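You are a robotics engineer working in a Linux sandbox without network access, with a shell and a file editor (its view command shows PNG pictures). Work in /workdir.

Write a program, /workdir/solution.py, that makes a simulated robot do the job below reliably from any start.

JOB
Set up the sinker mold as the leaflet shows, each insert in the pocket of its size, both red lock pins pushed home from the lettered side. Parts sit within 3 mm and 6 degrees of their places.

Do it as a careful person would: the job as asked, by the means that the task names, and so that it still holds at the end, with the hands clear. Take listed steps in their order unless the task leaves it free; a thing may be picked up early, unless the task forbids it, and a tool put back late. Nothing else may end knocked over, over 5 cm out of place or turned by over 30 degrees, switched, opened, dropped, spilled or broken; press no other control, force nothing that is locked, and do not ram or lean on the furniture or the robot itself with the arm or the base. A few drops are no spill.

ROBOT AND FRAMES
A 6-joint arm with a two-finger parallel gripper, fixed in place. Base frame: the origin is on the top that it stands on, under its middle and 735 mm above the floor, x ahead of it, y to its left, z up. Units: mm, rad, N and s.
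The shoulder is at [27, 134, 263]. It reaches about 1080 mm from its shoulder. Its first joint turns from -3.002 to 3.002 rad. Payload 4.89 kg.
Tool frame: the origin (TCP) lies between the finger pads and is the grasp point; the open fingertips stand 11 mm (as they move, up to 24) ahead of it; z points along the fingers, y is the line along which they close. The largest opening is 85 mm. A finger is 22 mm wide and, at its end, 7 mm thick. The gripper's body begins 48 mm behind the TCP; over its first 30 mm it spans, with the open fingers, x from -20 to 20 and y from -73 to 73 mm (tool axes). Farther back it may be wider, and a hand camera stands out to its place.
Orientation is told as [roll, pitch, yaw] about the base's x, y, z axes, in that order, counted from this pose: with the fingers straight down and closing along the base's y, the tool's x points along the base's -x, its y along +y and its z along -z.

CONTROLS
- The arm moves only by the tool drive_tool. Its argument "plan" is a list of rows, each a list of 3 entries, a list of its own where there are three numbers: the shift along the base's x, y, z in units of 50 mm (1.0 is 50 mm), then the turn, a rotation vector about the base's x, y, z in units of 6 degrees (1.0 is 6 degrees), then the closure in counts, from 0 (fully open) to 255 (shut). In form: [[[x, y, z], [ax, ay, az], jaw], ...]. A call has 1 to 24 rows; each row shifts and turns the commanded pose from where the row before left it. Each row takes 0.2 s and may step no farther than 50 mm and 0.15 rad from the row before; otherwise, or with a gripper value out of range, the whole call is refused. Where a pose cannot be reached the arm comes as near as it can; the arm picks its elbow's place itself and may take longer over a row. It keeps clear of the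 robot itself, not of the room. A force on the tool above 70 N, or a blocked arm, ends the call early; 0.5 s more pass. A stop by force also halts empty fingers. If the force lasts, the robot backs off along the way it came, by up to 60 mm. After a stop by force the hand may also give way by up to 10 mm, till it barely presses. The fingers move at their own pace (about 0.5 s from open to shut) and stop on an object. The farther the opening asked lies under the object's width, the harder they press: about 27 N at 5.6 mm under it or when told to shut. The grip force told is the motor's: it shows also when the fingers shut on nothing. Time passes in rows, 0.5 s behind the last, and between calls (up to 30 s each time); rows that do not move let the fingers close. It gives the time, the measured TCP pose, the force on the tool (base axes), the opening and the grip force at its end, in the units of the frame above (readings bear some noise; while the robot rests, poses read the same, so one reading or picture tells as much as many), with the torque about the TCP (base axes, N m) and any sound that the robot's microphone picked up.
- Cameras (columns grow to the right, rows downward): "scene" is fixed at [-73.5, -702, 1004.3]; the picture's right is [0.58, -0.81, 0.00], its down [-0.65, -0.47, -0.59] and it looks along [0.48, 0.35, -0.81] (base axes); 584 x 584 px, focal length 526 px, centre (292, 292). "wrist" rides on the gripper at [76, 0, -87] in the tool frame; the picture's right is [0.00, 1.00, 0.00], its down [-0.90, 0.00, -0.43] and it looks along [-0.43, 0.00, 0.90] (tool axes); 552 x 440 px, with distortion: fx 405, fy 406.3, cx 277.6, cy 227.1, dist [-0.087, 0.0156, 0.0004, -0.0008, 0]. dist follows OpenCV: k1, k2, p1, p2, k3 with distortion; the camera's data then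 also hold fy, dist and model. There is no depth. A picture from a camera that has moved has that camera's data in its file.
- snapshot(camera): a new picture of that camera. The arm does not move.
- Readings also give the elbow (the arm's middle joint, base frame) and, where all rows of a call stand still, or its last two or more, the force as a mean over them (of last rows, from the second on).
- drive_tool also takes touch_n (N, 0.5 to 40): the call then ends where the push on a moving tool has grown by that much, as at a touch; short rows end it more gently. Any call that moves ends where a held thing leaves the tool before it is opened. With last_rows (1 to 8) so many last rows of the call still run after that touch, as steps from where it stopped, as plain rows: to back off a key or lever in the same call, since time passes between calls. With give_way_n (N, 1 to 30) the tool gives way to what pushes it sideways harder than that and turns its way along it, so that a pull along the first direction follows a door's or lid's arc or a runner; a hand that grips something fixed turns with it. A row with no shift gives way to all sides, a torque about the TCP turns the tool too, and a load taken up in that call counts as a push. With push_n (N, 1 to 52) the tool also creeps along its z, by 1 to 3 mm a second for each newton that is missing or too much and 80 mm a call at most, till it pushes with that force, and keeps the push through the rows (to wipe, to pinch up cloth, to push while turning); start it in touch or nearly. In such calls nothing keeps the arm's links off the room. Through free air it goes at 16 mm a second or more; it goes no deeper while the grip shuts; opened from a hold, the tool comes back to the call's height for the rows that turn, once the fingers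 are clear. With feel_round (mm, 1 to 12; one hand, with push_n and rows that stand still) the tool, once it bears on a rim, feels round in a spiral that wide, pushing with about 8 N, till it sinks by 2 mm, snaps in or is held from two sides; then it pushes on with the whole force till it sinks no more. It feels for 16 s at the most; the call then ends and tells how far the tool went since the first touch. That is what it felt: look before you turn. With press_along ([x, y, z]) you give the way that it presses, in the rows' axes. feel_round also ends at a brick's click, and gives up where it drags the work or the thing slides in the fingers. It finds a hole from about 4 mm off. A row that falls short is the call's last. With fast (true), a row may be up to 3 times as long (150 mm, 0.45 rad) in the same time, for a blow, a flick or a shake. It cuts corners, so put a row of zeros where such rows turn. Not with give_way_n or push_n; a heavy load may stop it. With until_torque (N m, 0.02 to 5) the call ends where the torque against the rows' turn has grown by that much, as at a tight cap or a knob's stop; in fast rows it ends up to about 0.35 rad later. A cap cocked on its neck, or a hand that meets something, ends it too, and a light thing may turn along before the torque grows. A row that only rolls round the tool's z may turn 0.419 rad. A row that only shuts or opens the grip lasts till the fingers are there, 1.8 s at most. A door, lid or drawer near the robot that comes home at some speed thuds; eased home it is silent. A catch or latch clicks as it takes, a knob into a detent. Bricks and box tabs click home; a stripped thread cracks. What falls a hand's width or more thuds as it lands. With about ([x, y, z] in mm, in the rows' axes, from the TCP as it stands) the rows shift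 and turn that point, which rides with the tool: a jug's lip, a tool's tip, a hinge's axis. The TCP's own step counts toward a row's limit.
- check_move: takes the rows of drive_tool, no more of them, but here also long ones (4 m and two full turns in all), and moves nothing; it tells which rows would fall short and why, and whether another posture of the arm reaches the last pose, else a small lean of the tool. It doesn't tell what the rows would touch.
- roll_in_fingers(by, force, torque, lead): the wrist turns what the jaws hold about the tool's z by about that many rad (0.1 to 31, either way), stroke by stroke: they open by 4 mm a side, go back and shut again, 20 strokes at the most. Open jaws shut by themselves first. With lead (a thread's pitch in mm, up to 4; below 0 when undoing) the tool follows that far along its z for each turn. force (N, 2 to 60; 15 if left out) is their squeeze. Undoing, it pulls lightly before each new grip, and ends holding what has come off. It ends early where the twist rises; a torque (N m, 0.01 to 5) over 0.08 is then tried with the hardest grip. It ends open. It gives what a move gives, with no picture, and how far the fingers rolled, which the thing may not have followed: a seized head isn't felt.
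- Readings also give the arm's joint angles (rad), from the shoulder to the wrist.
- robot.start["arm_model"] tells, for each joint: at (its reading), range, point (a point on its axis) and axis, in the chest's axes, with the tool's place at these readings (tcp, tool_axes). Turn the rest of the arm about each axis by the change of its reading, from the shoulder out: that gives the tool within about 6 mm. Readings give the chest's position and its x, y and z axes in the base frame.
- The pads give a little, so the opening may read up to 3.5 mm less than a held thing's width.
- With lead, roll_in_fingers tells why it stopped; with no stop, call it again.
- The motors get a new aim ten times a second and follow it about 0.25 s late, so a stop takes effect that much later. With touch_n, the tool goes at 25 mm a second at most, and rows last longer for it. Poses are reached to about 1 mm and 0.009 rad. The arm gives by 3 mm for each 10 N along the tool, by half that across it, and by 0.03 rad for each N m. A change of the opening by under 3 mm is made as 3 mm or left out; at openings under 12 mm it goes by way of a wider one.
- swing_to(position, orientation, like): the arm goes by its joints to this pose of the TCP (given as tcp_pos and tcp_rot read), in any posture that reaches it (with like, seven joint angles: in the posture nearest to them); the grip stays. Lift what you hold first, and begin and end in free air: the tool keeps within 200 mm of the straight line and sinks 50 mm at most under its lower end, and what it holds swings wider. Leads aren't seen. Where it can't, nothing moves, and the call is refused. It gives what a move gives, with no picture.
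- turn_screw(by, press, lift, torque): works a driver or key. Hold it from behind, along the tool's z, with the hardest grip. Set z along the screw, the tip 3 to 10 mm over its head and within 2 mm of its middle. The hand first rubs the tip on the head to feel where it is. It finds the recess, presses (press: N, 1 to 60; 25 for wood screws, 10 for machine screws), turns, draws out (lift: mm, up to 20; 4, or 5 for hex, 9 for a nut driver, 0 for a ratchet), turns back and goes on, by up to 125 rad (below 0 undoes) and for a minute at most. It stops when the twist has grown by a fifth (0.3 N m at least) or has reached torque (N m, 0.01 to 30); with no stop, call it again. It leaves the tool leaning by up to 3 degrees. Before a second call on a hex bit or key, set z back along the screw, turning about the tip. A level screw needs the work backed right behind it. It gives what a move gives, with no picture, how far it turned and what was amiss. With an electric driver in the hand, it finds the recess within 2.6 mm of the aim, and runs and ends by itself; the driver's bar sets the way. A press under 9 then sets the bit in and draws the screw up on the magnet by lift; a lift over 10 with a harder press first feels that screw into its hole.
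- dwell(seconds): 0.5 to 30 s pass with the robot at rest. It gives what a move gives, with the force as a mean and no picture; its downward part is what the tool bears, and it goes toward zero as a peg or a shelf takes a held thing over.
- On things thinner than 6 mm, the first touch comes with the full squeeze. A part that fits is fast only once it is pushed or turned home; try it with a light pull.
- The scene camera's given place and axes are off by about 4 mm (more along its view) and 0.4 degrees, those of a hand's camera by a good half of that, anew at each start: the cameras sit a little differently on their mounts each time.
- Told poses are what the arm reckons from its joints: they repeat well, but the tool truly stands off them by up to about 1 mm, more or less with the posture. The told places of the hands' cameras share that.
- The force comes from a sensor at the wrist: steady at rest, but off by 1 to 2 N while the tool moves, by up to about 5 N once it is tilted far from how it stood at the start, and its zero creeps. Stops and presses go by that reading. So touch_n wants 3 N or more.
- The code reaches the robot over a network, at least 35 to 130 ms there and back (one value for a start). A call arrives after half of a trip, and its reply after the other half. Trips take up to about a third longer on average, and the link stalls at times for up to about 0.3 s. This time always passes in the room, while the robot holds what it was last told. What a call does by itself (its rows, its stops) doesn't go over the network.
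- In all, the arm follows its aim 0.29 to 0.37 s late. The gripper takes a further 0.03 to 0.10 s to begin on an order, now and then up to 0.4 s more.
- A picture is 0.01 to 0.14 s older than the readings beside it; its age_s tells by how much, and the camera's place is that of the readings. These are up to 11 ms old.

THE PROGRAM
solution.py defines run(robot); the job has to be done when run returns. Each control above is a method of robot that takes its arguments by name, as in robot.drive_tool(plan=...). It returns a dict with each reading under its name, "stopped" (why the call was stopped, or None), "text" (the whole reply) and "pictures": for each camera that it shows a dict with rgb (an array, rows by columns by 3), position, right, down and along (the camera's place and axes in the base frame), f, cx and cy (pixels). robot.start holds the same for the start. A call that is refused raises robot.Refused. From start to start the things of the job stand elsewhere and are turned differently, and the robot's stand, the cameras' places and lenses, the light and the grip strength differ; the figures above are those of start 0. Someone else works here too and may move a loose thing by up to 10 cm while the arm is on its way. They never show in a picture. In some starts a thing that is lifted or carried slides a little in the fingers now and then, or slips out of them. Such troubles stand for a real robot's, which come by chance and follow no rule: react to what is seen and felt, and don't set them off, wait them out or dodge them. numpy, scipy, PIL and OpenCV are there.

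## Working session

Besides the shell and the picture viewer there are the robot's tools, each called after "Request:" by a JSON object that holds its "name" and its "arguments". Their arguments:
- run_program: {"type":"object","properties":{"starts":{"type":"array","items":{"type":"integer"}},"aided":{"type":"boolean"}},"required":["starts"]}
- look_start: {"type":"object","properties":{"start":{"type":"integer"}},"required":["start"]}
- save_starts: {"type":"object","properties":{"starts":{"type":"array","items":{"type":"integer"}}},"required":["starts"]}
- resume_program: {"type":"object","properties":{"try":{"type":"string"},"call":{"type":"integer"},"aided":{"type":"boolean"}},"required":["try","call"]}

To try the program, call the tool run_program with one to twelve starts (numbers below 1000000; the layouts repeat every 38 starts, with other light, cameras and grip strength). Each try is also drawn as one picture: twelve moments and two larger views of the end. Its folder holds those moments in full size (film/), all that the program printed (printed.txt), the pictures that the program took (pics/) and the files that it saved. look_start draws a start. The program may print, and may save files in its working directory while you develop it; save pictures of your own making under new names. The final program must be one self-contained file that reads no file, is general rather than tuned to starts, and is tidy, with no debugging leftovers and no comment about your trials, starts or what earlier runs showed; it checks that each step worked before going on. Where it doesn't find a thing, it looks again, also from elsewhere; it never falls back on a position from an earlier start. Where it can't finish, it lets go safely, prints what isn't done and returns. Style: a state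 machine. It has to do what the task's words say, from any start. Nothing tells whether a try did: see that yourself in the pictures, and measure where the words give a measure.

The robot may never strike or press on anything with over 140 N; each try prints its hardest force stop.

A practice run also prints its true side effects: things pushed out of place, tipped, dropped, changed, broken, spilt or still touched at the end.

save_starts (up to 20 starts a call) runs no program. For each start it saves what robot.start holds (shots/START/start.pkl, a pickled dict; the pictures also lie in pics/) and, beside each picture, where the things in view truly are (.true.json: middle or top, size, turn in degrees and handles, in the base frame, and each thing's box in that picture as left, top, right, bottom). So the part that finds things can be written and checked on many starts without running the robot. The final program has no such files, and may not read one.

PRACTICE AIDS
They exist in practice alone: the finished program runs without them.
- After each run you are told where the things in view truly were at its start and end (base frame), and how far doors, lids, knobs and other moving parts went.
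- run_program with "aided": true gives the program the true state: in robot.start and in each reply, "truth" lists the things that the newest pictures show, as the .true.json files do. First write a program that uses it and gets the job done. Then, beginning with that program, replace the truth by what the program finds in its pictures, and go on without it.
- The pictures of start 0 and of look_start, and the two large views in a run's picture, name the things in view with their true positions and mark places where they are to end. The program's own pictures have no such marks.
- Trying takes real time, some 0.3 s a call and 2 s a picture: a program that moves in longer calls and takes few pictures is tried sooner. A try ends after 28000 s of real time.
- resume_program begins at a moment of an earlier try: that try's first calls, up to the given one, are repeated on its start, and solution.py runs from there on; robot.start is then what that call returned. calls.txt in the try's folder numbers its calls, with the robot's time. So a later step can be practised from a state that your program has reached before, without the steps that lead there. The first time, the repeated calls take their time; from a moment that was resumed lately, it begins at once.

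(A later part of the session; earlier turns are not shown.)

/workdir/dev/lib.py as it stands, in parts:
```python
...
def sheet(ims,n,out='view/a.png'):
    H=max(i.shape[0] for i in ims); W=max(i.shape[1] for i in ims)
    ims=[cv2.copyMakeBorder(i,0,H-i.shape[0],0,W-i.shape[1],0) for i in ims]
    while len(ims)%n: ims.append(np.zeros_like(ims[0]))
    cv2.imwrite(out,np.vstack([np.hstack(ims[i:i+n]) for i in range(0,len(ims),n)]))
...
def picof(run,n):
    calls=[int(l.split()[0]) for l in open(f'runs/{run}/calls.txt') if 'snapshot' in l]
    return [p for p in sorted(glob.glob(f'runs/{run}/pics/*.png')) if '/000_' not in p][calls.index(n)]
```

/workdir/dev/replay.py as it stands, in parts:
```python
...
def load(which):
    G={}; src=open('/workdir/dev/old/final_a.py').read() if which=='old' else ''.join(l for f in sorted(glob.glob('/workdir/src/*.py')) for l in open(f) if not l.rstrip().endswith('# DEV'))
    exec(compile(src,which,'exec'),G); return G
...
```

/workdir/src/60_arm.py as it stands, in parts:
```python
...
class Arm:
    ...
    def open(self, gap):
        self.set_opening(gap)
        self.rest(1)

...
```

```bash
cd /workdir && cat src/80_job.py
```

```text
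# ---------------------------------------------------------------- the job

SHOULDER_SWEEP = 224
# How far a part may seem to stand out of its seat.
SEATED = 2.2
# How often a state may be entered for one step; 24 times where not listed.
PATIENCE = {"find_board": 9, "measure_leaflet": 8, "survey": 4, "find_mold": 8, "back_off": 8, "check_seat": 8,
            "make_room": 7, "park": 2}
# Where the part may be aimed, in its seat's axes: first at the middle, and after a miss round about it.
AIM_OFFSETS = vec((0, 0, 0), (1.2, 0, 0), (-1.2, 0, 0), (0, 1.2, 0), (0, -1.2, 0), (2.4, 0, 0), (-2.4, 0, 0))


class GiveUp(Exception):
    """The job cannot be finished."""


class Job(Bench):
    """The state machine. Each state is a method that returns the next state."""

    def __init__(self, robot):
        super().__init__(robot)
        self.todo, self.visits, self.final_checks = leaflet_steps(), collections.Counter(), 0
        self.leaflet_home = self.target = self.stations = self.last_seen = self.trouble = None
        self.leaflet_shift, self.close_views, self.missed, self.offsets, self.releases = np.zeros(3), [], [], [], {}

    step = property(lambda self: self.todo[0])

    def run(self):
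        state = self.find_board
        while state:
            self.visits[state.__name__] += 1
            dev("--", state.__name__)  # DEV
            try:
                if self.visits[state.__name__] > PATIENCE.get(state.__name__, 24):
                    raise GiveUp(f"no headway in {state.__name__}")
                state = state()
            except Dropped:
                state = self.after_drop
            except (Blocked, self.robot.Refused):
                dev_trace()  # DEV
                state = self.back_off
            except GiveUp as reason:
                if self.trouble:
                    state = None if state == self.park else self.park
                else:
                    state, self.trouble, self.visits = self.give_up, str(reason), collections.Counter()
        if self.todo:
            print(f"Not done ({self.trouble}): {', '.join(step.name for step in self.todo)}.")
        else:
            print(f"The mold is set up, but: {self.trouble}." if self.trouble else "The mold is set up.")

    # ---- getting to know the bench

    def find_board(self):
        """Finds board and leaflet in the scene picture; failing that, the hand's camera looks round too."""
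        views, attempt = [self.scene_view()], self.visits["find_board"]
        if attempt > 1:
            high = np.r_[self.arm.aim.p[:2], 520]
            self.arm.through([(Pose(high, self.arm.aim.R), 48), (tool_pose(high, 45 * attempt - 225, 20), 48)])
            views = [self.scene_view(), self.look()]
        pose, score = scan_for_board(views)
        if score < 2:
            return self.find_board
        self.board = fit(Thing(BOARD, pose), views, (20, 20, 0.1, 0.1, 0.1, 4), reaches=(10, 6, 4, 2))
        views = [view.tinted(balance([view], self.board, BOARD_CHART)) for view in views]
        pose, _ = scan(views, LEAFLET_PATTERN, self.board.pose + self.board.pose.y * 190, (130, 90, 25))
        self.leaflet = Thing(LEAFLET, pose)
        return self.measure_leaflet

    def measure_leaflet(self):
        """The leaflet has to stand outside the shoulder's sweep during the job, and in its old place after it."""
        attempt, pose = self.visits["measure_leaflet"], self.leaflet.pose
        self.arm.set_opening(85)
        view = self.look(tool_pose(pose((50 + 20 * (attempt % 3), 40, 500)), pose.yaw + 90))
        view = view.tinted(balance([view], self.leaflet, LEAFLET_CHART))
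        pose, _ = scan([view], LEAFLET_PATTERN, pose, (110, 90, 15))
        seen = fit(Thing(LEAFLET, pose), [view], (8, 8, 4, 0.3, 0.3, 3), reaches=(10, 6, 4, 2))
        dev_seen("leaflet", [seen], support(seen, [view]))  # DEV
        if support(seen, [view])[0] < 0.4:
            return self.measure_leaflet
        on_table = seen.pose.p - view.camera.z * seen.pose.p[2] / view.camera.z[2]
        leaflet = Thing(LEAFLET, Pose.level(on_table, seen.pose.yaw))
        self.leaflet, self.leaflet_home = leaflet, self.leaflet_home or leaflet.pose
        if self.trouble or not self.todo:
            self.leaflet_shift = (self.leaflet_home.p - leaflet.pose.p) * (1, 1, 0)
            return self.slide_leaflet if np.linalg.norm(self.leaflet_shift) > 12 else self.park
        shifts = np.outer(np.arange(0, 250), leaflet.pose.x)
        corner = (leaflet.pose @ SHEET)((-210, 0, 297))
        radius = np.linalg.norm((corner + shifts - self.arm.joints.origin)[:, :2], axis=1)
        self.leaflet_shift = shifts[np.argmax(radius > SHOULDER_SWEEP + 12)]
        return self.slide_leaflet if radius[0] < SHOULDER_SWEEP else self.survey

    def slide_leaflet(self):
        """Takes the leaflet by its top edge and moves it, just off the table."""
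        sheet, arm = self.leaflet.pose @ SHEET, self.arm
        tools = [Pose(sheet((0, 1.5, 272 + finger_tip(3))), basis(-sheet.z, sign * sheet.y)) for sign in (1, -1)]
        tool = min(tools, key=lambda pose: abs(arm.joints.solve(pose)[0][5]))
        arm.set_opening(44)
        self.go(tool + sheet.z * 50)
        dev_look(self)  # DEV
        if arm.line(tool, 5, touch_n=4):
            if arm.close_on(LEAFLET.width, LEAFLET.width):
                arm.through([(tool + Z * 5, 3), (tool + Z * 5 + self.leaflet_shift, 15)])
                dev("leaflet load", arm.force, arm.gap)  # DEV
                arm.line(tool + self.leaflet_shift, 2)
                self.leaflet = Thing(LEAFLET, self.leaflet.pose + self.leaflet_shift)
            arm.open(44)
        arm.through([(arm.aim + sheet.z * 60, 15)])
        return self.measure_leaflet

    def survey(self):
        """Looks over the whole board, calibrates the hand's camera on the block and lists the loose parts."""
        board, yaw = self.board.pose, self.board.pose.yaw
        aside = -15 - 25 * (self.visits["survey"] % 3 - 1)
        views = [self.look_at(board((x, aside, 0)), 245, yaw) for x in (220, 40, -140, -310)]
        self.gains = balance(list(filter(None, views)), self.board, BOARD_CHART)
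        views = [view.tinted(self.gains) for view in views if view]
        self.block = find_flat(BLOCK, views, board @ BLOCK_ON_BOARD, (130, 130, 40))
        dev_seen("block", [self.block])  # DEV
        block = self.block.pose
        close = [self.look(tool_pose(block((x, 0, 123)), block.yaw + a)) for x, a in ((-25, 0), (0, -90), (25, 180))]
        self.block = fit(self.block, close, (5, 5, 0.3, 0.1, 0.1, 3), reaches=(14, 10, 8, 5, 3, 2, 2, 2),
                         calibrate=True)
        dev_seen("block", [self.block], support(self.block, close), self.camera_error)  # DEV
        if support(self.block, close)[0] < 0.6:
            self.camera_error[:] = 0
            return self.survey
        under_block = self.block.pose @ BLOCK_ON_BOARD.inverse()
        boards = [fit(Thing(BOARD, pose), views, (20, 20, 0.1, 0.1, 0.1, 3), self.block.shapes, reaches=reaches)
                  for pose, reaches in ((board, (24, 16, 8, 4, 2)), (under_block, (4, 2)))]
        self.board = max(boards, key=lambda thing: support(thing, views)[0])
        dev_seen("board", [self.board], support(self.board, views))  # DEV
        for kinds in [[PLATE], *ALIKE.values()]:
            self.take_stock(views, kinds)
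        return self.next_step

    # ---- fetching a part

    def next_step(self):
        self.visits.clear()
        self.stations, self.last_seen = None, self.block.pose.p
        return self.choose_part if self.todo else self.check_mold

    def choose_part(self):
        seat = self.block.pose(self.step.seat.p)
        parts = [thing for thing in self.loose if thing.kind is self.step.kind]
        if not parts:
            return self.search_part
        best = max(parts, key=lambda part: min(part.score, 0.65) - np.linalg.norm(part.middle - seat) / 5000)
        self.last_seen = best.middle
        return self.aim_at(best)

    def search_part(self):
        """Looks for the step's part, first where it was last and then farther and farther off."""
        kinds, board = ALIKE.get(self.step.kind.colour, [PLATE]), self.board.pose
        if self.stations is None:
            grid = board(vec(*itertools.product(range(-450, 451, 180), (-230, -30, 150), [0])))
            points = [self.last_seen * (1, 1, 0)] + sorted(grid, key=lambda p: np.linalg.norm(p - self.last_seen))
            self.stations = iter([(point, board.yaw + yaw, least)
                                  for yaw, least in ((90, 0.55), (0, 0.35)) for point in points])
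        for point, yaw, least in self.stations:
            view = self.look_at(point, 200, yaw, back=20)
            if view:
                self.take_stock([view], kinds, least, aslant=True)
            if any(thing.kind is self.step.kind for thing in self.loose):
                return self.choose_part
        raise GiveUp(f"no {self.step.kind.name} is to be found that can be gripped")

    def aim_at(self, part):
        self.target, self.close_views = part, []
        dev("target", part.kind.name)  # DEV
        stowed = any(np.linalg.norm(part.middle - held.middle) < 4 for held in self.stowed([part.kind], HOLDERS))
        return self.approach if part.tilt < 5 or stowed else self.inspect

    def inspect(self):
        """Looks at a part that lies or leans from its head's end and from the side."""
        before = self.target
        facing = math.degrees(math.atan2(-before.pose.z[1], -before.pose.z[0]))
        views = [self.look_at(before.middle, 105, facing + a, back) for a, back in ((90, 0), (0, 40))]
        self.close_views = [view for view in views[::-1] if view]
        if self.close_views:
            self.target = self.recognise(before, self.close_views)
        return self.approach if self.target and self.target.kind is before.kind else self.choose_part

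    def useful_grips(self, part, or_any):
        """Grips that seat the part, then those that stand it up for a better grip, then (or_any) all that move it."""
        planner, kind, board = self.planner(part), part.kind, self.board.pose

        def usable(grips, least=1.0):
            options = [(grip.cost + 25 * sum(map(grip.is_like, self.missed)), grip) for grip in grips]
            yield from cheapest_first(options, lambda grip: planner.grip_cost(grip, least))

        usual = plate_grips(part) if kind is PLATE else turned_grips(part, board.yaw)
        seat, stand, move = itertools.tee(usable(usual), 3)
        if kind is self.step.kind:
            yield from (grip for grip in seat if planner.seating(grip.load, self.block.pose, self.step))
        if kind not in PINS:
            yield from (grip for grip in stand if any(planner.rests(grip.load, board, lying=False)))
        if kind is not PLATE and or_any:
            brushing = usable(itertools.chain(turned_grips(part, board.yaw), skew_grips(part)), least=-2.0)
            grips = itertools.chain(move, usable(skew_grips(part)), brushing)
            yield from (grip for grip in grips if any(planner.rests(grip.load, board, lying=True)))

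    def plan_grip(self):
        """The best grip on the target that the arm can get to."""
        for grip in itertools.islice(self.useful_grips(self.target, or_any=True), 24):
            self.arm.set_opening(grip.opening + 10)
            if self.way_to(grip.hover):
                return grip
        return None

    def approach(self):
        """Hovers over the grip and looks again, until the part is where it was thought to be."""
        grip, before = self.plan_grip(), self.target
        if not grip:
            return self.make_room
        dev("grip", grip.tool.p, grip.tool.z, grip.tool.x, grip.opening, grip.load.pose.p)  # DEV
        self.target = self.recognise(before, [self.look(grip.hover)] + self.close_views)
        if not self.target or self.target.kind is not before.kind or angle(self.target.pose.z, before.pose.z) > 12:
            return self.choose_part
        return self.approach if np.linalg.norm(self.target.middle - before.middle) > 8 else self.take

    def make_room(self):
        """No grip has room: moves the part's nearest neighbour away, or else looks for the part afresh."""
        near = Solids(self.target.shapes)
        gaps = {thing: near.distance(thing.pose(thing.kind.probes)).min() for thing in self.loose
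                if thing is not self.target and thing.kind is not PLATE}
        if min(gaps.values(), default=99) < 40 and self.visits["make_room"] % 3:
            return self.aim_at(min(gaps, key=gaps.get))
        self.loose.remove(self.target)
        self.mistaken.append(self.target)
        return self.choose_part

    def take(self):
        grip, arm, part = self.plan_grip(), self.arm, self.target
        if not grip:
            return self.make_room
        arm.set_opening(grip.opening)
        self.go(grip.above(max(arm.aim.p[2] - grip.tool.p[2], 30)))
        if arm.reach_in(grip.tool) and arm.close_on(part.kind.width, grip.span):
            self.loose.remove(part)
            self.load, self.stations, self.offsets = Load.gripped(part, arm.tool), None, list(AIM_OFFSETS)
            self.load.pose += Y * self.pads_middle
            self.load.askew = not -2.6 < arm.gap - self.load.width < 1.5
            dev("held", arm.gap, self.load.pose.p - grip.load.pose.p, arm.force, grip.way)  # DEV
            if grip.way is not Z:
                arm.through([(grip.hover, 15)])
            return self.align if part.kind is self.step.kind else self.set_down
        dev("missed", arm.gap, arm.tool.p - grip.tool.p)  # DEV
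        self.missed.append(grip)
        arm.open(grip.opening)
        arm.through([(grip.hover, 15)])
        view = self.look_at(part.middle, 170, self.board.pose.yaw + 90)
        for kinds in ALIKE.values() if view else ():
            self.take_stock([view], kinds)
        return self.choose_part

    def resting_place(self):
        """Where to set the load down: upright if it can be, else lying so that the next grip gets it further."""
        load, planner = self.load, self.planner()
        upright = planner.rests(load, self.board.pose, lying=False) if load.kind not in PINS and not load.askew else ()
        lying = list(itertools.islice(planner.rests(load, self.board.pose, lying=True), 30))
        helpful = (tool for tool in lying if self.todo and load.kind is self.step.kind
                   and any(self.useful_grips(Thing(load.kind, tool @ load.pose), or_any=False)))
        tools = itertools.chain(itertools.islice(upright, 8), helpful, lying)
        return next((tool for tool in tools if self.way_to(tool + Z * 16)), None)

    def set_down(self):
        """Rests the part on the board, to take it again in a better way."""
        kind, arm, tool = self.load.kind, self.arm, self.resting_place()
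        if not tool:
            raise GiveUp(f"there is no room to set the {kind.name} down")
        self.go(tool + Z * 16)
        dev_look(self)  # DEV
        arm.follow([tool + Z * height for height in np.r_[13, 10, 7, np.arange(5, -5, -1.2)]], touch_n=3.5)
        dev("set down", arm.tool.p - tool.p)  # DEV
        self.loose.append(Thing(kind, tool @ self.load.pose))
        self.let_go(16)
        return self.give_up if self.trouble else self.choose_part

    # ---- seating it

    def align(self):
        """Holds the part just off its seat, and measures it and the mold in one picture."""
        home = self.planner().seating(self.load, self.block.pose, self.step)
        if not home or not self.offsets:
            return self.set_down
        view = self.look(home + self.block.pose.R @ self.step.stand_off)
        if not self.measure_load(view):
            return self.set_down
        return self.enter if self.track_mold(self.step.base, [view]) else self.find_mold

    def find_mold(self):
        """Looks from higher up for a mold that is not where it was."""
        top, attempt = self.mold_top(), self.visits["find_mold"]
        around = self.block.pose @ top.pose
        view = self.look_at(around.p, 230, around.yaw + 50 + 40 * attempt, back=30)
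        if not view:
            return self.find_mold
        seen = find_flat(top.kind, [view], around, (130, 130, 40), shapes_of(self.loose) + self.load_shapes(view))
        dev_seen("mold", [seen])  # DEV
        if seen.score < 0.45:
            return self.find_mold
        self.block = Thing(BLOCK, seen.pose @ top.pose.inverse())
        return self.align if self.load else self.check_seat if self.todo else self.check_mold

    def enter(self):
        """Eases the part in; where it meets the rim, draws it back to aim anew.

        A lock pin that binds well inside its post is let go, to be taken straighter and pressed home.
        """
        step, arm, block = self.step, self.arm, self.block.pose
        home, seat = self.planner().seating(self.load, block, step), block @ step.seat
        if not home:
            return self.set_down
        start = home + seat(self.offsets[0] + Z * (step.depth + 3.5)) - seat.p
        arm.through([(start + Z * max(arm.aim.p[2] - start.p[2], 6), 20)])
        if not arm.line(start, 2.5, touch_n=3.5):
            dev("early touch", arm.tool.p - start.p, arm.force)  # DEV
            arm.through([(arm.aim + Z * 1.3, 5)])
            if arm.aim.p[2] > start.p[2] + 4:
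                self.rise(20)
                return self.set_down
        short, felt = arm.push_in(seat, step.depth + 3.5, step.twist)
        dev("entered", step.name, short, seat.local(arm.tool(self.load.pose.p)))  # DEV
        if short < (14 if step.kind is LOCK_PIN else 3):
            self.releases[step] = block.inverse() @ (arm.tool - seat.z * short), self.load
            return self.release
        hint = self.offsets.pop(0) + seat.R.T @ unit(felt) * min(2 * np.linalg.norm(felt), 1.5)
        self.offsets.sort(key=lambda offset: np.linalg.norm(offset) + 0.5 * np.linalg.norm(offset - hint))
        arm.through([(arm.aim + seat.z * (step.depth + 9 - short), 6)])
        return self.align

    def release(self):
        self.let_go(8)
        return self.check_seat

    def check_seat(self):
        """Looks, if need be from a second side, whether the part sits where it should."""
        step, views = self.step, [self.look()]
        self.last_seen = self.block.pose(step.seat.p)
        mold_in_place = step.kind is not LOCK_PIN or self.track_mold(step.base, views)
        out = self.standing_out(step, views) if mold_in_place else None
        if out is None or out > 1.5:
            views = [self.look_at(self.last_seen, 130, self.block.pose.yaw + a, back=50) for a in (90, 20)]
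            views = [view for view in views if view]
            if not (views and self.track_mold(step.base, views)):
                return self.find_mold
            out = self.standing_out(step, views)
        if out is None:
            return self.search_part
        if out > SEATED:
            return self.press_home(out)
        self.done.append(self.todo.pop(0))
        return self.next_step

    def press_home(self, out):
        """Takes hold of a part that stands out of its seat, and pushes it on."""
        step, arm, seat = self.step, self.arm, self.block.pose @ self.step.seat
        if step not in self.releases:
            return self.search_part
        tool, load = self.releases[step]
        tool = self.block.pose @ tool + seat.z * out
        arm.set_opening(load.width + 10)
        self.go(tool + Z * 45)
        if arm.reach_in(tool) and arm.close_on(load.width, load.width):
            arm.push_in(seat, max(out, 4), step.twist)
        arm.open(load.width + 8)
        self.rise(45)
        return self.check_seat

    def check_mold(self):
        """A last look at all the parts that show; one that has left its place is taken up again."""
        block, self.final_checks = self.block.pose, self.final_checks + 1
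        if self.final_checks > 4:
            raise GiveUp("the last look at the mold leaves doubt")
        views = [self.look_at(block((x, 0, 50)), 130, block.yaw + 90, back=40) for x in (50, -50)]
        views = [view for view in views if view]
        if not (views and self.track_mold(self.mold_top(), views)):
            return self.find_mold
        for step in self.done:
            out = 0 if step.kind in INSERTS else self.standing_out(step, views)
            if out is None or out > SEATED:
                self.done.remove(step)
                self.todo.append(step)
                return self.check_seat
        return self.measure_leaflet

    # ---- troubles and the end

    def after_drop(self):
        dev("DROPPED")  # DEV
        print(f"The {self.load.kind.name if self.load else LEAFLET.name} slipped out of the fingers.")
        self.last_seen, self.load, self.stations = self.arm.tool(Z * 20), None, None
        self.rise(30)
        if self.trouble:
            return self.give_up
        return self.check_seat if self.visits["enter"] else self.search_part

    def back_off(self):
        """Draws back after a move that failed, and takes the work up again."""
        self.arm.retreat()
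        if self.trouble:
            return self.give_up
        if self.load:
            return self.align if self.load.kind is self.step.kind else self.set_down
        if not self.todo or not self.loose and not self.done:
            return self.measure_leaflet if self.leaflet else self.find_board
        return self.check_seat if self.step in self.releases else self.choose_part

    def give_up(self):
        if self.load:
            return self.set_down
        return self.measure_leaflet if self.leaflet_home else self.park

    def park(self):
        """Ends with an open, empty hand; what it still holds is first lowered till it touches."""
        if self.load:
            self.arm.line(self.arm.aim - Z * self.arm.aim.p[2], 5, touch_n=4)
            self.let_go(16)
        self.arm.open(85)
        return None


def run(robot):
    Job(robot).run()
```

```bash
cd /workdir && cat dev/lib.py && cat dev/t46.py && cat dev/replay.py && ls runs | tail -30 && ls runs/032_start2040 runs/032_start2040/pics | head -80
```

```text
import glob, json, os, sys, time
_src=''.join(open(f).read() for f in sorted(glob.glob('/workdir/src/*.py')))
_src+=open('/workdir/dev/devhead.py').read()
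exec(compile(_src,'solution','exec'),globals())
np.set_printoptions(precision=2,suppress=True,linewidth=170)
CAM=Pose((76,0,-87),np.array([[0,1,0],[-.9026,0,-.4304],[-.4304,0,.9026]]).T)
def loadpic(p):
    j=json.load(open(p[:-4]+'.json')); j['rgb']=cv2.imread(p)[:,:,::-1].copy(); return j
def mkview(p,error,gap=85):
    j=loadpic(p); tool=Pose(j['position'],np.c_[j['right'],j['down'],j['along']])@CAM.inverse()
    v=View(j,error,1.0,CAM.inverse() if 'wrist' in p else None,gap); v.path=p
    return v
def draw(v,things,others=(),sc=2,crop=None,gamma=0.75,hand=False):
    im=cv2.imread(v.path); im=(255*(im/255.)**gamma).astype(np.uint8); im=cv2.resize(im,None,fx=sc,fy=sc,interpolation=cv2.INTER_CUBIC)
    for t in things:
        P,_,_=v.outline(t,list(others)+[s for o in things if o is not t for s in o.shapes])
        for u in v.project(P): cv2.circle(im,tuple(np.round((u+.5)*sc-.5).astype(int)),1,(255,0,255) ,-1)
    if hand:
        for s in v.hand:
            h=cv2.convexHull(v.project(corners(s)).astype(np.float32)); cv2.polylines(im,[np.round(h*sc).astype(np.int32)],True,(0,255,255),1)
    if crop is not None:
        if isinstance(crop,int):
            c=v.project(things[0].middle[None])[0]; crop=(c[0]-crop,c[1]-crop,c[0]+crop,c[1]+crop)
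        x0,y0,x1,y1=[max(0,int(a*sc)) for a in crop]; im=im[y0:y1,x0:x1]
    return im
def sheet(ims,n,out='view/a.png'):
    H=max(i.shape[0] for i in ims); W=max(i.shape[1] for i in ims)
    ims=[cv2.copyMakeBorder(i,0,H-i.shape[0],0,W-i.shape[1],0) for i in ims]
    while len(ims)%n: ims.append(np.zeros_like(ims[0]))
    cv2.imwrite(out,np.vstack([np.hstack(ims[i:i+n]) for i in range(0,len(ims),n)]))
def run010(s):
    L=json.load(open(f'runs/010_start{s}/log.json')); P=sorted(glob.glob(f'runs/010_start{s}/pics/*_wrist.png'))[1:]
    err=np.zeros(7); T={}
    for l,p in zip(L,P):
        l['view']=mkview(p,err)
        for t in l['truth']: T.setdefault(t['name'],[]).append(t)
    return L,T,err
def marks(v,t,others=(),sc=4,half=50):
    c=v.project(t.middle[None])[0]; M=np.array([[sc,0,(half-c[0])*sc],[0,sc,(half-c[1])*sc]])
    im=cv2.imread(v.path); im=(255*(im/255.)**.8).astype(np.uint8); im=cv2.warpAffine(im,M,(2*half*sc,2*half*sc),flags=cv2.INTER_CUBIC)
    P,n,_=v.outline(t,others)
    if len(P):
        uv=v.project(P); o,cl=v.edges(uv,n,2)
        for u,oo,k in zip(uv,o,cl): cv2.circle(im,tuple(np.round(M@[*u,1]).astype(int)),1,(0,255,0) if k>.7 and abs(oo)<.7 else (0,0,255) if k<.4 else (255,0,255) if abs(oo)>=.7 else (0,255,255),-1)
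    return im
def picof(run,n):
    calls=[int(l.split()[0]) for l in open(f'runs/{run}/calls.txt') if 'snapshot' in l]
    return [p for p in sorted(glob.glob(f'runs/{run}/pics/*.png')) if '/000_' not in p][calls.index(n)]
import sys; sys.path.insert(0,'dev')
import replay,numpy as np,glob
from lib import draw,sheet
G=replay.load('new'); globals().update(G); np.set_printoptions(precision=2,suppress=True,linewidth=200)
run='runs/031_start1016'; j,r,n=replay.upto(run,G)
j.done,j.todo=j.todo[:-1],j.todo[-1:]; j.loose=[]
def V(n):
    p=f'{run}/pics/{n}_wrist.png'; v=View(replay.pic(p),j.camera_error,j.gains,j.mount,85); v.path=p; return v
ims=[]
show=lambda t:(t.kind.name,t.middle,t.pose.z,round(t.tilt),round(float(t.score),2))
for n in (217,226,232,234,236):
    j.loose=[]; j.take_stock([V(n)],[CORE_PIN,CUP],0.3,aslant=True); print(n,[show(t) for t in j.loose])
    cup=[t for t in j.loose if t.kind is CUP]
    if not cup: continue
    ims.append(draw(V(n),cup[:1],sc=4,crop=40))
    pair={217:(224,220),226:(230,228)}.get(n)
    if not pair: continue
    vs=[V(n) for n in pair]; j.loose=list(cup); t=j.recognise(cup[0],vs); j.mistaken=[]
    print(' ',pair,t and show(t))
    if t:
        j.target=t; j.arm.aim=vs[0].tool; g=j.plan_grip(); print('  grip',g and (g.tool.p,g.tool.z),'clear to leaflet',Solids(j.leaflet.shapes).distance(t.pose(t.kind.points)).min())
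    for v in vs: ims.append(draw(v,[t or cup[0],j.leaflet],sc=4,crop=40))
sheet(ims,5)
"""Replays a run's first pictures (to the end of the survey). usage: replay.py old|new [gain r g b] runs..."""
import sys,glob,json,pickle,cv2,numpy as np,math,re
from scipy.spatial.transform import Rotation
def load(which):
    G={}; src=open('/workdir/dev/old/final_a.py').read() if which=='old' else ''.join(l for f in sorted(glob.glob('/workdir/src/*.py')) for l in open(f) if not l.rstrip().endswith('# DEV'))
    exec(compile(src,which,'exec'),G); return G
def pic(p,g=1):
    j=json.load(open(p[:-4]+'.json')); j['rgb']=np.clip(cv2.imread(p)[:,:,::-1]*(g if 'wrist' in p else 1)+(np.random.normal(0,1.8,(440,552,3)) if 'wrist' in p and np.mean(g)<.7 else 0),0,255).astype(np.uint8); return j
class R:
    class Refused(Exception): pass
    def __init__(r,run,G,g):
        s=int(run.split('start')[1]); r.G=G; r.g=g
        r.start=pickle.load(open(f'shots/{s%38}/start.pkl','rb'))
        r.P=[p for p in sorted(glob.glob(run+'/pics/*.png')) if '/000_' not in p]
        if s==1008: r.P=r.P[:1]+r.P[4:]
        r.tool=G['Pose'](r.start['tcp_pos'],Rotation.from_euler('xyz',r.start['tcp_rot']).as_matrix()@G['DOWN'])
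        r.dev='log.txt' in ' '.join(glob.glob(run+'/*'))
    def snapshot(r,camera): return dict(pictures={camera:pic(r.P.pop(0),r.g)})
    def drive_tool(r,plan,**k):
        for sh,ro,jaw in plan: r.tool=r.tool.nudged(np.r_[np.array(sh)*50,np.array(ro)*math.radians(6)])
        if jaw==255 and r.dev: r.P.pop(0)
        return dict(tcp_pos=r.tool.p,tcp_rot=Rotation.from_matrix(r.tool.R@r.G['DOWN']).as_euler('xyz'),finger_gap=max(85.2-jaw/3,2),ft_force=[0,0,0],stopped=None,text='')
def upto(run,G,g=1):
    r=R(run,G,g); j=G['Job'](r); st=j.find_board; n=0
    while st.__name__!='next_step' and n<9:
        j.visits[st.__name__]+=1; st=st(); n+=1
    return j,r,n
if __name__=='__main__':
    np.set_printoptions(precision=2,suppress=True,linewidth=200)
    G=load(sys.argv[1]); a=sys.argv[2:]; g=1
    if a[0]=='gain': g=np.array(a[1:4],float); a=a[4:]
    for run in a:
        j,r,n=upto(run,G,g)
        short=lambda k:{'sprue plate':'PL','lock pin':'L','core pin':'C','pouring cup':'CUP'}.get(k.name,k.name.split()[0])
        print(run[9:],n,getattr(j,'gains',''),' '.join(f"{short(t.kind)}:{t.score:.2f}" for t in sorted(j.loose,key=lambda t:(t.kind.name,-t.score))),flush=True)
025_start85
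025_start88
025_start93
026_start80
027_start1001
027_start1002
027_start1003
027_start1004
027_start1005
027_start1006
027_start1007
027_start1008
027_start1009
027_start1010
027_start1011
027_start1012
031_start1003
031_start1013
031_start1014
031_start1015
031_start1016
031_start1017
031_start1018
031_start2009
031_start2016
031_start2040
031_start2049
031_start2051
032_start1016
032_start2040
runs/032_start2040:
calls.txt
film
film.png
log.txt
pics
printed.txt
solution.py

runs/032_start2040/pics:
000_scene.json
000_scene.png
000_wrist.json
000_wrist.png
001_scene.json
001_scene.png
004_wrist.json
004_wrist.png
007_wrist.json
007_wrist.png
017_wrist.json
017_wrist.png
020_wrist.json
020_wrist.png
022_wrist.json
022_wrist.png
024_wrist.json
024_wrist.png
027_wrist.json
027_wrist.png
029_wrist.json
029_wrist.png
032_wrist.json
032_wrist.png
034_wrist.json
034_wrist.png
037_wrist.json
037_wrist.png
045_wrist.json
045_wrist.png
054_wrist.json
054_wrist.png
057_wrist.json
057_wrist.png
063_wrist.json
063_wrist.png
072_wrist.json
072_wrist.png
074_wrist.json
074_wrist.png
081_wrist.json
081_wrist.png
089_wrist.json
089_wrist.png
093_wrist.json
093_wrist.png
097_wrist.json
097_wrist.png
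099_wrist.json
099_wrist.png
107_wrist.json
107_wrist.png
112_wrist.json
112_wrist.png
117_wrist.json
117_wrist.png
135_wrist.json
135_wrist.png
143_wrist.json
143_wrist.png
146_wrist.json
146_wrist.png
151_wrist.json
151_wrist.png
169_wrist.json
169_wrist.png
172_wrist.json
172_wrist.png
177_wrist.json
177_wrist.png
```

```bash
cd /workdir && cat dev/log.sh; cat dev/sum.sh; grep -n -i "cup" runs/032_start2040/log.txt | head -40; tail -c 6000 runs/032_start2040/log.txt | cut -c1-200
```

```text
#!/bin/bash
# usage: log.sh run from to
grep -v "^\(tcp_\|ft_\|wrist_t\|finger_\|grasp_\|joint a\|elbow\)" runs/$1/log.txt | cut -c1-${W:-170} | awk -F'#' -v a=${2:-0} -v b=${3:-9999} '$1+0>=a && $1+0<=b' | grep -v " -- \(choose_part\|next_step\|take\|enter\|align\|check_seat\|approach\)"
#!/bin/bash
# usage: sum.sh runprefix : the unusual events of each try
for d in runs/$1_*; do echo "== $d $(tail -1 $d/log.txt) setdowns $(grep -c 'set down' $d/log.txt)"; grep -E "missed|DROP|BLOCK|early|press_home|find_mold|search_part|make_room|SOUND|give_up|STOP" $d/log.txt | grep -v "held thing left" | cut -c1-${W:-110} | head -${N:-12}; awk '/ entered /{for(i=1;i<=NF;i++) if ($i ~ /^\[/) {if ($(i-1)+0>=3) print; break}}' $d/log.txt | cut -c1-110 | head; done
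20:50#27   stock pouring cup [ 143.8 -314.6   15. ] tilt 0 yaw -2.0 0.74 T[0.8 0.4 0. ] t0
264:447#228 target pouring cup
267:451#230   recognise pouring cup [ 143.7 -314.6   15. ] tilt 0 yaw -2.9 0.82 T[ 0.7  0.4 -0. ] t0 (0.82 139)
280:477#244 entered pouring cup 10.40 [ 0.41 -0.22 10.17]
291:496#256 entered pouring cup 10.90 [-0.12  1.06 10.79]
300:508#264 target pouring cup
303:509#266   recognise pouring cup [ 371.3 -421.3   26.7] tilt 0 yaw 180.0 0.90 T[ 0.3  0.7 -0.3] t0 (0.90 139)
316:533#280 entered pouring cup 9.80 [-0.17 -0.4  10.11]
327:552#292 entered pouring cup 10.50 [ 0.09  0.96 10.75]
336:564#300 target pouring cup
339:566#302   recognise pouring cup [ 371.7 -421.6   26.7] tilt 0 yaw 180.0 0.89 T[ 0.7  0.4 -0.3] t0 (0.89 139)
352:590#316 entered pouring cup 9.80 [-0.24  0.38  9.85]
361:602#324 target pouring cup
364:604#326   recognise pouring cup [ 371.7 -421.4   26.7] tilt 0 yaw -174.3 0.87 T[ 0.7  0.6 -0.3] t0 (0.87 140)
377:628#340 entered pouring cup 10.00 [-0.04  0.02 10.02]
386:641#348 target pouring cup
389:642#350   recognise pouring cup [ 371.7 -422.1   26.7] tilt 0 yaw -174.4 0.88 T[ 0.7 -0.1 -0.3] t0 (0.88 139)
402:666#364 entered pouring cup 10.60 [ 0.19 -0.31 10.28]
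411:678#372 target pouring cup
414:680#374   recognise pouring cup [ 371.8 -421.3   26.7] tilt 0 yaw -174.5 0.89 T[-0.2 -0.3 -0.3] t0 (0.89 139)
427:704#388 entered pouring cup 9.70 [-0.07 -0.28 10.24]
436:716#396 target pouring cup
439:717#398   recognise pouring cup [ 371.9 -421.1   26.7] tilt 0 yaw 177.6 0.86 T[-0.1 -0.1 -0.3] t0 (0.86 139)
452:741#412 entered pouring cup 10.10 [-0.36 -0.41 10.2 ]
461:753#420 target pouring cup
464:755#422   recognise pouring cup [ 371.7 -420.9   26.7] tilt 0 yaw -174.5 0.87 T[ 0.7  0.1 -0.3] t0 (0.87 139)
477:779#436 entered pouring cup 9.40 [-0.2  -0.39  9.75]
488:798#448 entered pouring cup 10.80 [ 0.17 -1.02 10.68]
497:810#456 target pouring cup
500:811#458   recognise pouring cup [ 371.4 -421.7   26.7] tilt 0 yaw -174.3 0.87 T[ 0.4  0.3 -0.3] t0 (0.87 140)
512:835#471 entered pouring cup -0.20 [-0.61 -0.37 -0.37]
515:838#474 seated? pouring cup 0.83 128 [ 0.03 -0.12 -0.71] 0.61
527:849#479 seated? pouring cup 0.69 278 [ 0.58 -0.16 -0.08] 2.57
 [ 369.46 -421.59   48.6 ] [ 0. -0. -1.] [ 1. -0.  0.] 38.20 [ 0.   -0.   36.93]
680#374   recognise pouring cup [ 371.8 -421.3   26.7] tilt 0 yaw -174.5 0.89 T[-0.2 -0.3 -0.3] t0 (0.89 139)
680#374 -- take
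686#377 held 22.00 [-0.08  0.22 -0.1 ] [ 0.07 -0.06  0.94] [0. 0. 1.]
686#377 -- align
688#379   load 0.64 0.64 [-1.32 -0.04 -1.32] [-0.   -3.97 -0.  ] T[0.5 0.1 0.5] t1
688#379 mold sprue plate 0.78 185 [ 0.21  0.2  -0.02] 0.02
688#379 mold sprue plate 0.79 183 [ 0.23  0.21 -0.03] 0.01
688#379 -- enter
696#383 push False 3.80 13.50 [-0.13 -0.45  0.74]
697#384 sideways [-0.19 -0.4   0.  ] [-0.25  0.01  3.51]
700#385 wiggled 3.80 [-1.43  0.45  5.54]
702#387 push False 3.80 13.50 [-0.73 -0.15  1.14]
704#388 sideways [-0.96  0.16 -0.  ] [-0.35  0.01  3.51]
704#388 entered pouring cup 9.70 [-0.07 -0.28 10.24]
705#389 -- align
707#391   load 0.69 0.69 [-0.53 -0.05 -1.05] [-0.05 -3.44 -0.  ] T[1.7 0.2 1.2] t4
707#391 mold sprue plate 0.77 188 [-0.13  0.05 -0.06] -0.01
707#391 mold sprue plate 0.77 188 [-0.13  0.06 -0.07] -0.02
707#391 -- enter
707#391 -- set_down
713#394 set down [0.51 0.32 2.81]
716#396 -- choose_part
716#396 target pouring cup
716#396 -- approach
716#396 grip [ 369.46 -421.6    48.6 ] [ 0. -0. -1.] [ 1. -0.  0.] 38.20 [ 0.    0.   36.93]
717#398   recognise pouring cup [ 371.9 -421.1   26.7] tilt 0 yaw 177.6 0.86 T[-0.1 -0.1 -0.3] t0 (0.86 139)
717#398 -- take
723#401 held 22.00 [-0.28  0.22  0.1 ] [ 0.03 -0.08  0.2 ] [0. 0. 1.]
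723#401 -- align
725#403   load 0.63 0.63 [-1.59 -0.04 -1.48] [ 0.01 -5.12 -0.  ] T[1.  0.1 0.9] t0
725#403 mold sprue plate 0.74 188 [0.01 0.07 0.06] 0.00
725#403 mold sprue plate 0.75 186 [0.03 0.08 0.06] -0.01
725#403 -- enter
733#407 push False 3.40 13.50 [-0.16  0.25  1.42]
734#408 sideways [-0.38  0.31 -0.  ] [-0.44 -0.42  3.3 ]
737#409 wiggled 3.50 [-1.56  0.95  3.82]
739#411 push False 3.40 13.50 [-0.86 -0.15  1.82]
741#412 sideways [-0.97  0.02  0.  ] [-0.75  0.48  3.28]
741#412 entered pouring cup 10.10 [-0.36 -0.41 10.2 ]
742#413 -- align
744#415   load 0.72 0.72 [-0.3  -0.03 -0.96] [-0.05 -2.62 -0.  ] T[1.4 0.4 2.3] t5
744#415 mold sprue plate 0.74 191 [-0.23 -0.22  0.02] 0.04
744#415 mold sprue plate 0.74 192 [-0.22 -0.22  0.02] 0.03
744#415 -- enter
744#415 -- set_down
750#418 set down [0.03 0.38 2.75]
753#420 -- choose_part
753#420 target pouring cup
753#420 -- approach
753#420 grip [ 369.46 -421.59   48.61] [ 0. -0. -1.] [ 1. -0.  0.] 38.20 [-0.   -0.   36.93]
755#422   recognise pouring cup [ 371.7 -420.9   26.7] tilt 0 yaw -174.5 0.87 T[ 0.7  0.1 -0.3] t0 (0.87 139)
755#422 -- take
760#425 held 22.00 [-0.29  0.22  0.09] [0.05 0.04 1.5 ] [0. 0. 1.]
760#425 -- align
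763#427   load 0.66 0.66 [-1.34 -0.02 -1.35] [ 0.01 -4.    0.  ] T[ 0.7 -0.1  0.7] t0
763#427 mold sprue plate 0.75 186 [0.29 0.16 0.02] -0.01
763#427 mold sprue plate 0.76 185 [0.34 0.18 0.01] -0.03
763#427 -- enter
771#431 push False 4.00 13.50 [ 0.47 -0.3   0.88]
772#432 sideways [ 0.31 -0.24  0.  ] [-0.25 -0.11  3.82]
774#433 wiggled 4.10 [-0.63  0.6   5.08]
777#435 push False 4.10 13.50 [-0.83 -0.2   1.18]
779#436 sideways [-0.33 -0.46  0.  ] [-0.26  0.29  3.92]
779#436 entered pouring cup 9.40 [-0.2  -0.39  9.75]
780#437 -- align
782#439   load 0.69 0.69 [-0.5  -0.06 -1.1 ] [-0.04 -3.42 -0.  ] T[1.5 0.4 1.5] t4
782#439 mold sprue plate 0.76 186 [-0.16 -0.27  0.01] 0.03
782#439 mold sprue plate 0.75 188 [-0.14 -0.26  0.  ] 0.03
782#439 -- enter
790#443 push False 2.70 13.50 [0.69 0.35 0.31]
791#444 sideways [ 0.43  0.43 -0.  ] [-0.17 -0.17  2.85]
794#445 wiggled 2.70 [0.49 0.35 3.01]
796#447 push False 2.70 13.50 [0.79 0.25 0.41]
798#448 sideways [ 0.67  0.35 -0.  ] [-0.47 -0.08  2.81]
798#448 entered pouring cup 10.80 [ 0.17 -1.02 10.68]
799#449 -- align
801#451   load 0.73 0.73 [ 0.27  0.02 -0.41] [ 0.   -0.07  0.  ] T[ 0.7 -0.4  2.1] t8
801#451 mold sprue plate 0.77 193 [-0.77 -0.11  0.03] -0.02
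801#451 mold sprue plate 0.78 192 [-0.84 -0.11  0.03] -0.02
801#451 -- enter
801#451 -- set_down
807#454 set down [ 0.08 -0.24  3.18]
810#456 -- choose_part
810#456 target pouring cup
810#456 -- approach
810#456 grip [ 369.46 -421.59   48.63] [ 0. -0. -1.] [ 1. -0.  0.] 38.20 [ 0.   -0.   36.94]
811#458   recognise pouring cup [ 371.4 -421.7   26.7] tilt 0 yaw -174.3 0.87 T[ 0.4  0.3 -0.3] t0 (0.87 140)
811#458 -- take
817#461 held 22.00 [-0.05  0.22  0.77] [-0.5   0.42  0.82] [0. 0. 1.]
817#461 -- align
819#463   load 0.61 0.45 [-0.67 -0.05 -0.72] [-0.03  0.48 -0.  ] T[ 0.8 -0.2  0.1] t1
819#463 mold sprue plate 0.76 188 [ 0.78  0.09 -0.  ] 0.02
819#463 mold sprue plate 0.76 188 [ 0.8   0.1  -0.01] 0.01
819#463 -- enter
828#467 push False 5.30 13.50 [-0.98 -0.79 -0.77]
829#468 sideways [-1.11 -0.76  0.01] [-0.35 -0.19  5.28]
832#469 wiggled 6.40 [-0.58  0.21 -0.07]
835#471 push False 13.70 13.50 [-0.18  0.31  1.23]
835#471 entered pouring cup -0.20 [-0.61 -0.37 -0.37]
835#471 -- release
838#473 -- check_seat
838#474 seated? pouring cup 0.83 128 [ 0.03 -0.12 -0.71] 0.61
838#474 -- next_step
838#474 -- check_mold
849#479 mold sprue plate 0.80 716 [-0.62  0.1  -0.26] 0.11
849#479 mold sprue plate 0.80 716 [-0.62  0.12 -0.29] 0.11
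849#479 seated? sprue plate 0.81 717 [-0.04  0.03 -0.08] 0.79
849#479 seated? lock pin 1 0.70 203 [ 0.   -0.25  1.13] 3.07
849#479 seated? lock pin 2 0.77 220 [ 0.03 -0.18  1.  ] 3.72
849#479 seated? core pin 1 0.99 136 [ 0.41 -0.02 -0.23] 0.70
849#479 seated? core pin 2 0.94 136 [ 0.04 -0.12 -0.2 ] 0.47
849#479 seated? core pin 3 0.84 136 [ 0.15  0.19 -0.22] 0.49
849#479 seated? core pin 4 0.94 136 [ 0.28  0.2  -0.09] 0.31
849#479 seated? pouring cup 0.69 278 [ 0.58 -0.16 -0.08] 2.57
849#479 -- measure_leaflet
858#481   leaflet leaflet [ 506.9 -130.3  132.1] tilt 0 yaw 0.2 1.00 T[  0.9 -95.3  -0.9] t0 (0.98 230)
858#481 -- slide_leaflet
870#486 leaflet load [ 2.6  0.2 -2.1] 2.90
874#489 -- measure_leaflet
879#491   leaflet leaflet [ 486.5 -131.9  132. ] tilt 0 yaw 0.6 1.00 T[  1.5 -95.9  -1. ] t0 (0.98 218)
879#491 -- park
880#492 end; cpu 87.56
```

```bash
cd /workdir && cat > dev/t47.py <<'E'
import sys; sys.path.insert(0,'dev')
from lib import *
run='032_start2040'
ims=[]
for n,c,h in ((230,None,70),(235,None,70),(271,None,70),(391,None,70),(463,None,70),(474,None,70)):
    try: p=picof(run,n)
    except Exception as e: print(n,e); continue
    im=cv2.imread(p); print(p)
    im=(255*(im/255.)**.75).astype(np.uint8)
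    ims.append(im)
sheet(ims,3)
E
python dev/t47.py; python - <<'E'
import json,glob
for f in sorted(glob.glob('/workdir/shots/28/pics/*.true.json')):
    j=json.load(open(f))
    for t in (j if isinstance(j,list) else j.get('things',j)):
        if 'cup' in str(t.get('name','')): print(t)
E
```

```text
runs/032_start2040/pics/269_wrist.png
runs/032_start2040/pics/274_wrist.png
runs/032_start2040/pics/313_wrist.png
runs/032_start2040/pics/438_wrist.png
runs/032_start2040/pics/513_wrist.png
runs/032_start2040/pics/525_wrist.png
{'name': 'pouring cup', 'centre': [443.0, -132.0, 18.0], 'size': [23.0, 22.0, 30.0], 'yaw': -87.0, 'tilt': 153, 'foot_top_z': [0.0, 37.0], 'box': [172, 265, 188, 283]}
{'name': 'pouring cup', 'centre': [443.0, -132.0, 18.0], 'size': [23.0, 22.0, 30.0], 'yaw': -87.0, 'tilt': 153, 'foot_top_z': [0.0, 37.0], 'box': [351, 24, 382, 52]}
```

View /workdir/view/a.png

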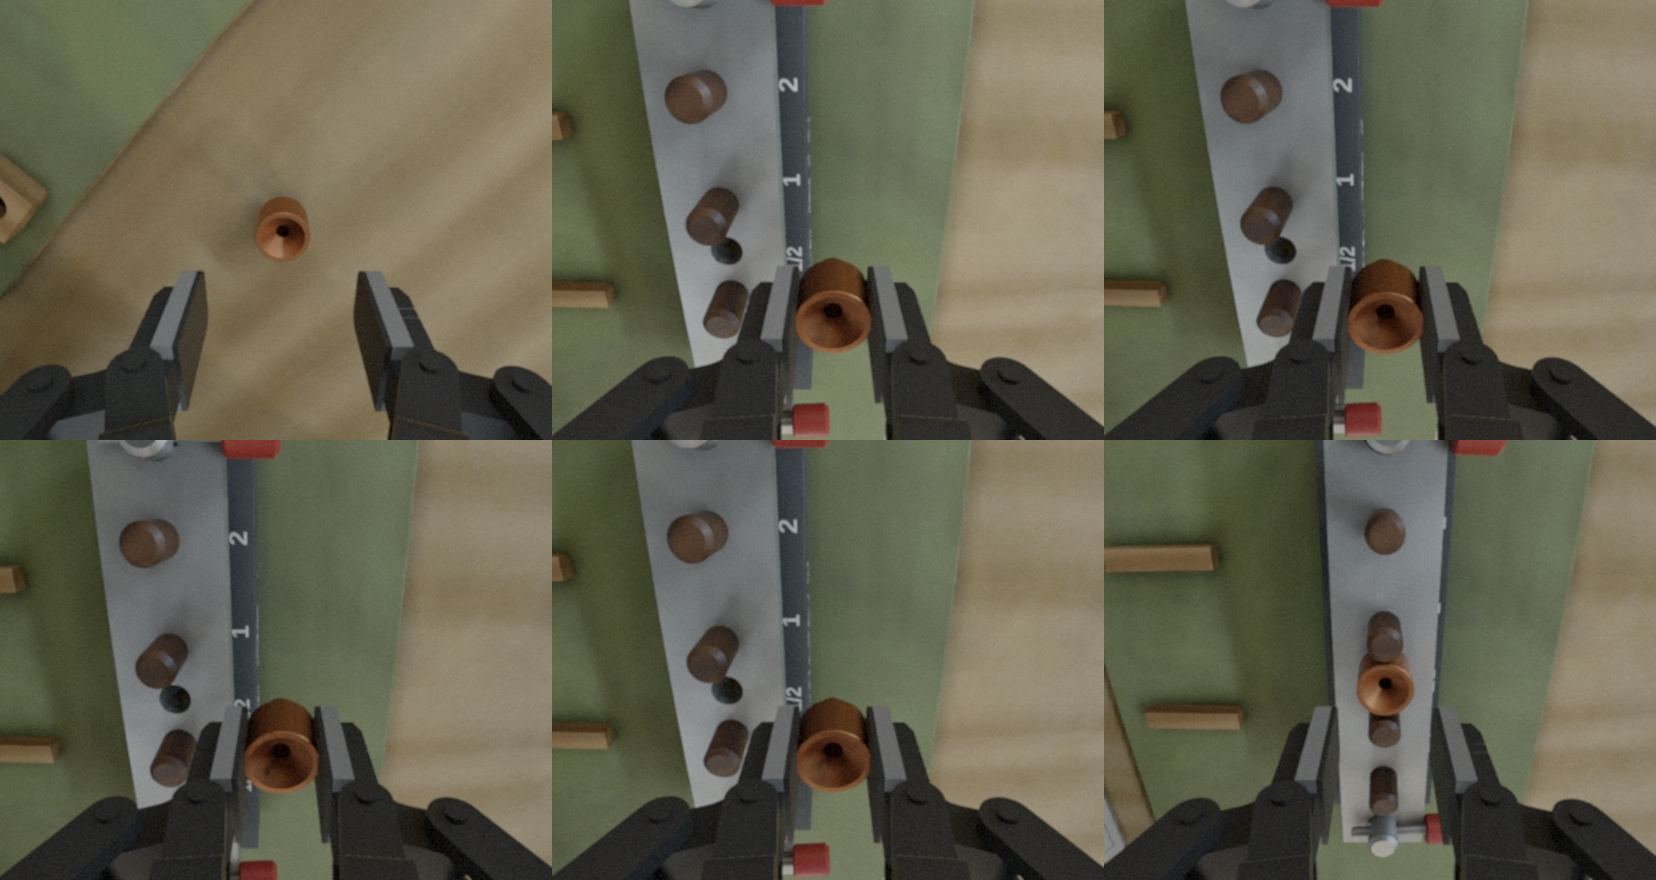

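```bash
cd /workdir && grep -H "recognise pouring cup" runs/02[4-6]*/log.txt runs/032*/log.txt | grep -v "tilt 0 " | cut -c1-170 | head -30; python - <<'E'
import json,glob
for s in range(38):
  for f in sorted(glob.glob(f'/workdir/shots/{s}/pics/*scene.true.json')):
    j=json.load(open(f))
    for t in (j if isinstance(j,list) else j.get('things',j)):
        if 'cup' in str(t.get('name','')): print(s,t['centre'],t.get('tilt'),end=' | ')
E
```

```text
runs/025_start80/log.txt:552#259   recognise pouring cup [ 840.1 -223.3   11.1] tilt 90 yaw -12.1 0.16 T[622.1 -50.3 -15.9] t0 (0.29 166)
runs/025_start82/log.txt:698#341   recognise pouring cup [ 426.6 -406.    23.1] tilt 90 yaw -51.9 0.58 T[ 0.6 -0.   0.1] t90 (0.65 164)
runs/025_start82/log.txt:707#344   recognise pouring cup [ 426.2 -406.6   23.1] tilt 89 yaw -50.2 0.51 T[ 0.2 -0.6  0.1] t90 (0.50 168)
runs/025_start88/log.txt:604#293   recognise pouring cup [ 149.  -484.5   11.1] tilt 90 yaw -22.0 0.70 T[-1.  -0.5  0.1] t90 (0.73 165)
runs/025_start88/log.txt:608#295   recognise pouring cup [ 148.8 -484.6   11. ] tilt 90 yaw -22.2 0.68 T[-1.2 -0.6  0. ] t90 (0.67 150)
runs/025_start88/log.txt:647#309   recognise pouring cup [ 135.6 -554.9   11.1] tilt 90 yaw 58.0 0.69 T[-0.4  0.1  0.1] t90 (0.70 164)
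runs/025_start88/log.txt:652#311   recognise pouring cup [ 135.6 -554.9   11.1] tilt 90 yaw 57.8 0.70 T[-0.4  0.1  0.1] t90 (0.72 166)
runs/025_start88/log.txt:681#322   recognise pouring cup [ 323.2 -422.6   23.3] tilt 90 yaw 11.3 0.67 T[-0.8 -0.6  0.3] t90 (0.68 164)
runs/025_start88/log.txt:685#324   recognise pouring cup [ 323.  -422.4   23.1] tilt 90 yaw 166.8 0.68 T[-1.  -0.4  0.1] t90 (0.75 148)
runs/026_start80/log.txt:578#274   recognise pouring cup [ 194.8 -184.7   23.1] tilt 90 yaw -60.5 0.64 T[0.8 0.3 0.1] t90 (0.62 166)
runs/026_start80/log.txt:584#276   recognise pouring cup [ 194.9 -184.7   23.1] tilt 90 yaw -59.8 0.59 T[0.9 0.3 0.1] t90 (0.45 131)
runs/026_start80/log.txt:620#290   recognise pouring cup [ 287.  -346.4   23.1] tilt 90 yaw 179.5 0.65 T[ 0.  -0.4  0.1] t90 (0.71 164)
runs/026_start80/log.txt:624#292   recognise pouring cup [ 286.9 -346.4   23. ] tilt 91 yaw -140.7 0.69 T[-0.1 -0.4  0. ] t90 (0.78 148)
runs/032_start1016/log.txt:357#190   recognise pouring cup [ 447.5 -129.6   15. ] tilt 180 yaw -4.5 0.72  (0.71 130)
runs/032_start1016/log.txt:363#192   recognise pouring cup [ 447.4 -129.8   15. ] tilt 180 yaw -5.4 0.71  (0.71 135)
runs/032_start1016/log.txt:407#206   recognise pouring cup [ 320.  -271.3   23. ] tilt 90 yaw -138.4 0.73 T[-1.  -0.3  0. ] t90 (0.75 164)
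runs/032_start1016/log.txt:412#208   recognise pouring cup [ 320.  -271.1   22.2] tilt 90 yaw -46.3 0.66 T[-1.  -0.1 -0.8] t90 (0.81 147)
0 [171.0, -429.0, 27.0] 0 | 1 [491.0, -173.0, 27.0] 0 | 2 [305.0, -469.0, 15.0] 0 | 3 [277.0, -354.0, 27.0] 0 | 4 [218.0, -173.0, 27.0] 0 | 5 [310.0, -153.0, 15.0] 0 | 6 [255.0, -331.0, 27.0] 0 | 7 [234.0, -241.0, 27.0] 0 | 8 [134.0, -296.0, 15.0] 0 | 9 [243.0, -388.0, 27.0] 0 | 10 [295.0, -405.0, 27.0] 0 | 11 [279.0, -151.0, 15.0] 0 | 12 [150.0, -484.0, 11.0] 90 | 13 [281.0, -154.0, 15.0] 0 | 14 [248.0, -159.0, 15.0] 0 | 15 [256.0, -420.0, 15.0] 0 | 16 [300.0, -256.0, 27.0] 0 | 17 [484.0, -103.0, 15.0] 0 | 18 [69.0, -287.0, 27.0] 0 | 19 [310.0, -133.0, 11.0] 90 | 20 [216.0, -341.0, 27.0] 0 | 21 [184.0, -320.0, 15.0] 0 | 22 [400.0, -424.0, 15.0] 0 | 23 [398.0, -317.0, 27.0] 0 | 24 [339.0, -218.0, 27.0] 0 | 25 [160.0, -217.0, 15.0] 0 | 26 [143.0, -315.0, 15.0] 0 | 27 [423.0, -234.0, 27.0] 0 | 28 [443.0, -132.0, 18.0] 153 | 29 [180.0, -306.0, 11.0] 90 | 30 [282.0, -220.0, 27.0] 0 | 31 [294.0, -428.0, 15.0] 0 | 32 [338.0, -152.0, 15.0] 0 | 33 [298.0, -45.0, 27.0] 0 | 34 [168.0, -363.0, 27.0] 0 | 35 [247.0, -385.0, 27.0] 0 | 36 [218.0, -344.0, 27.0] 0 | 37 [139.0, -338.0, 15.0] 0 | 
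```

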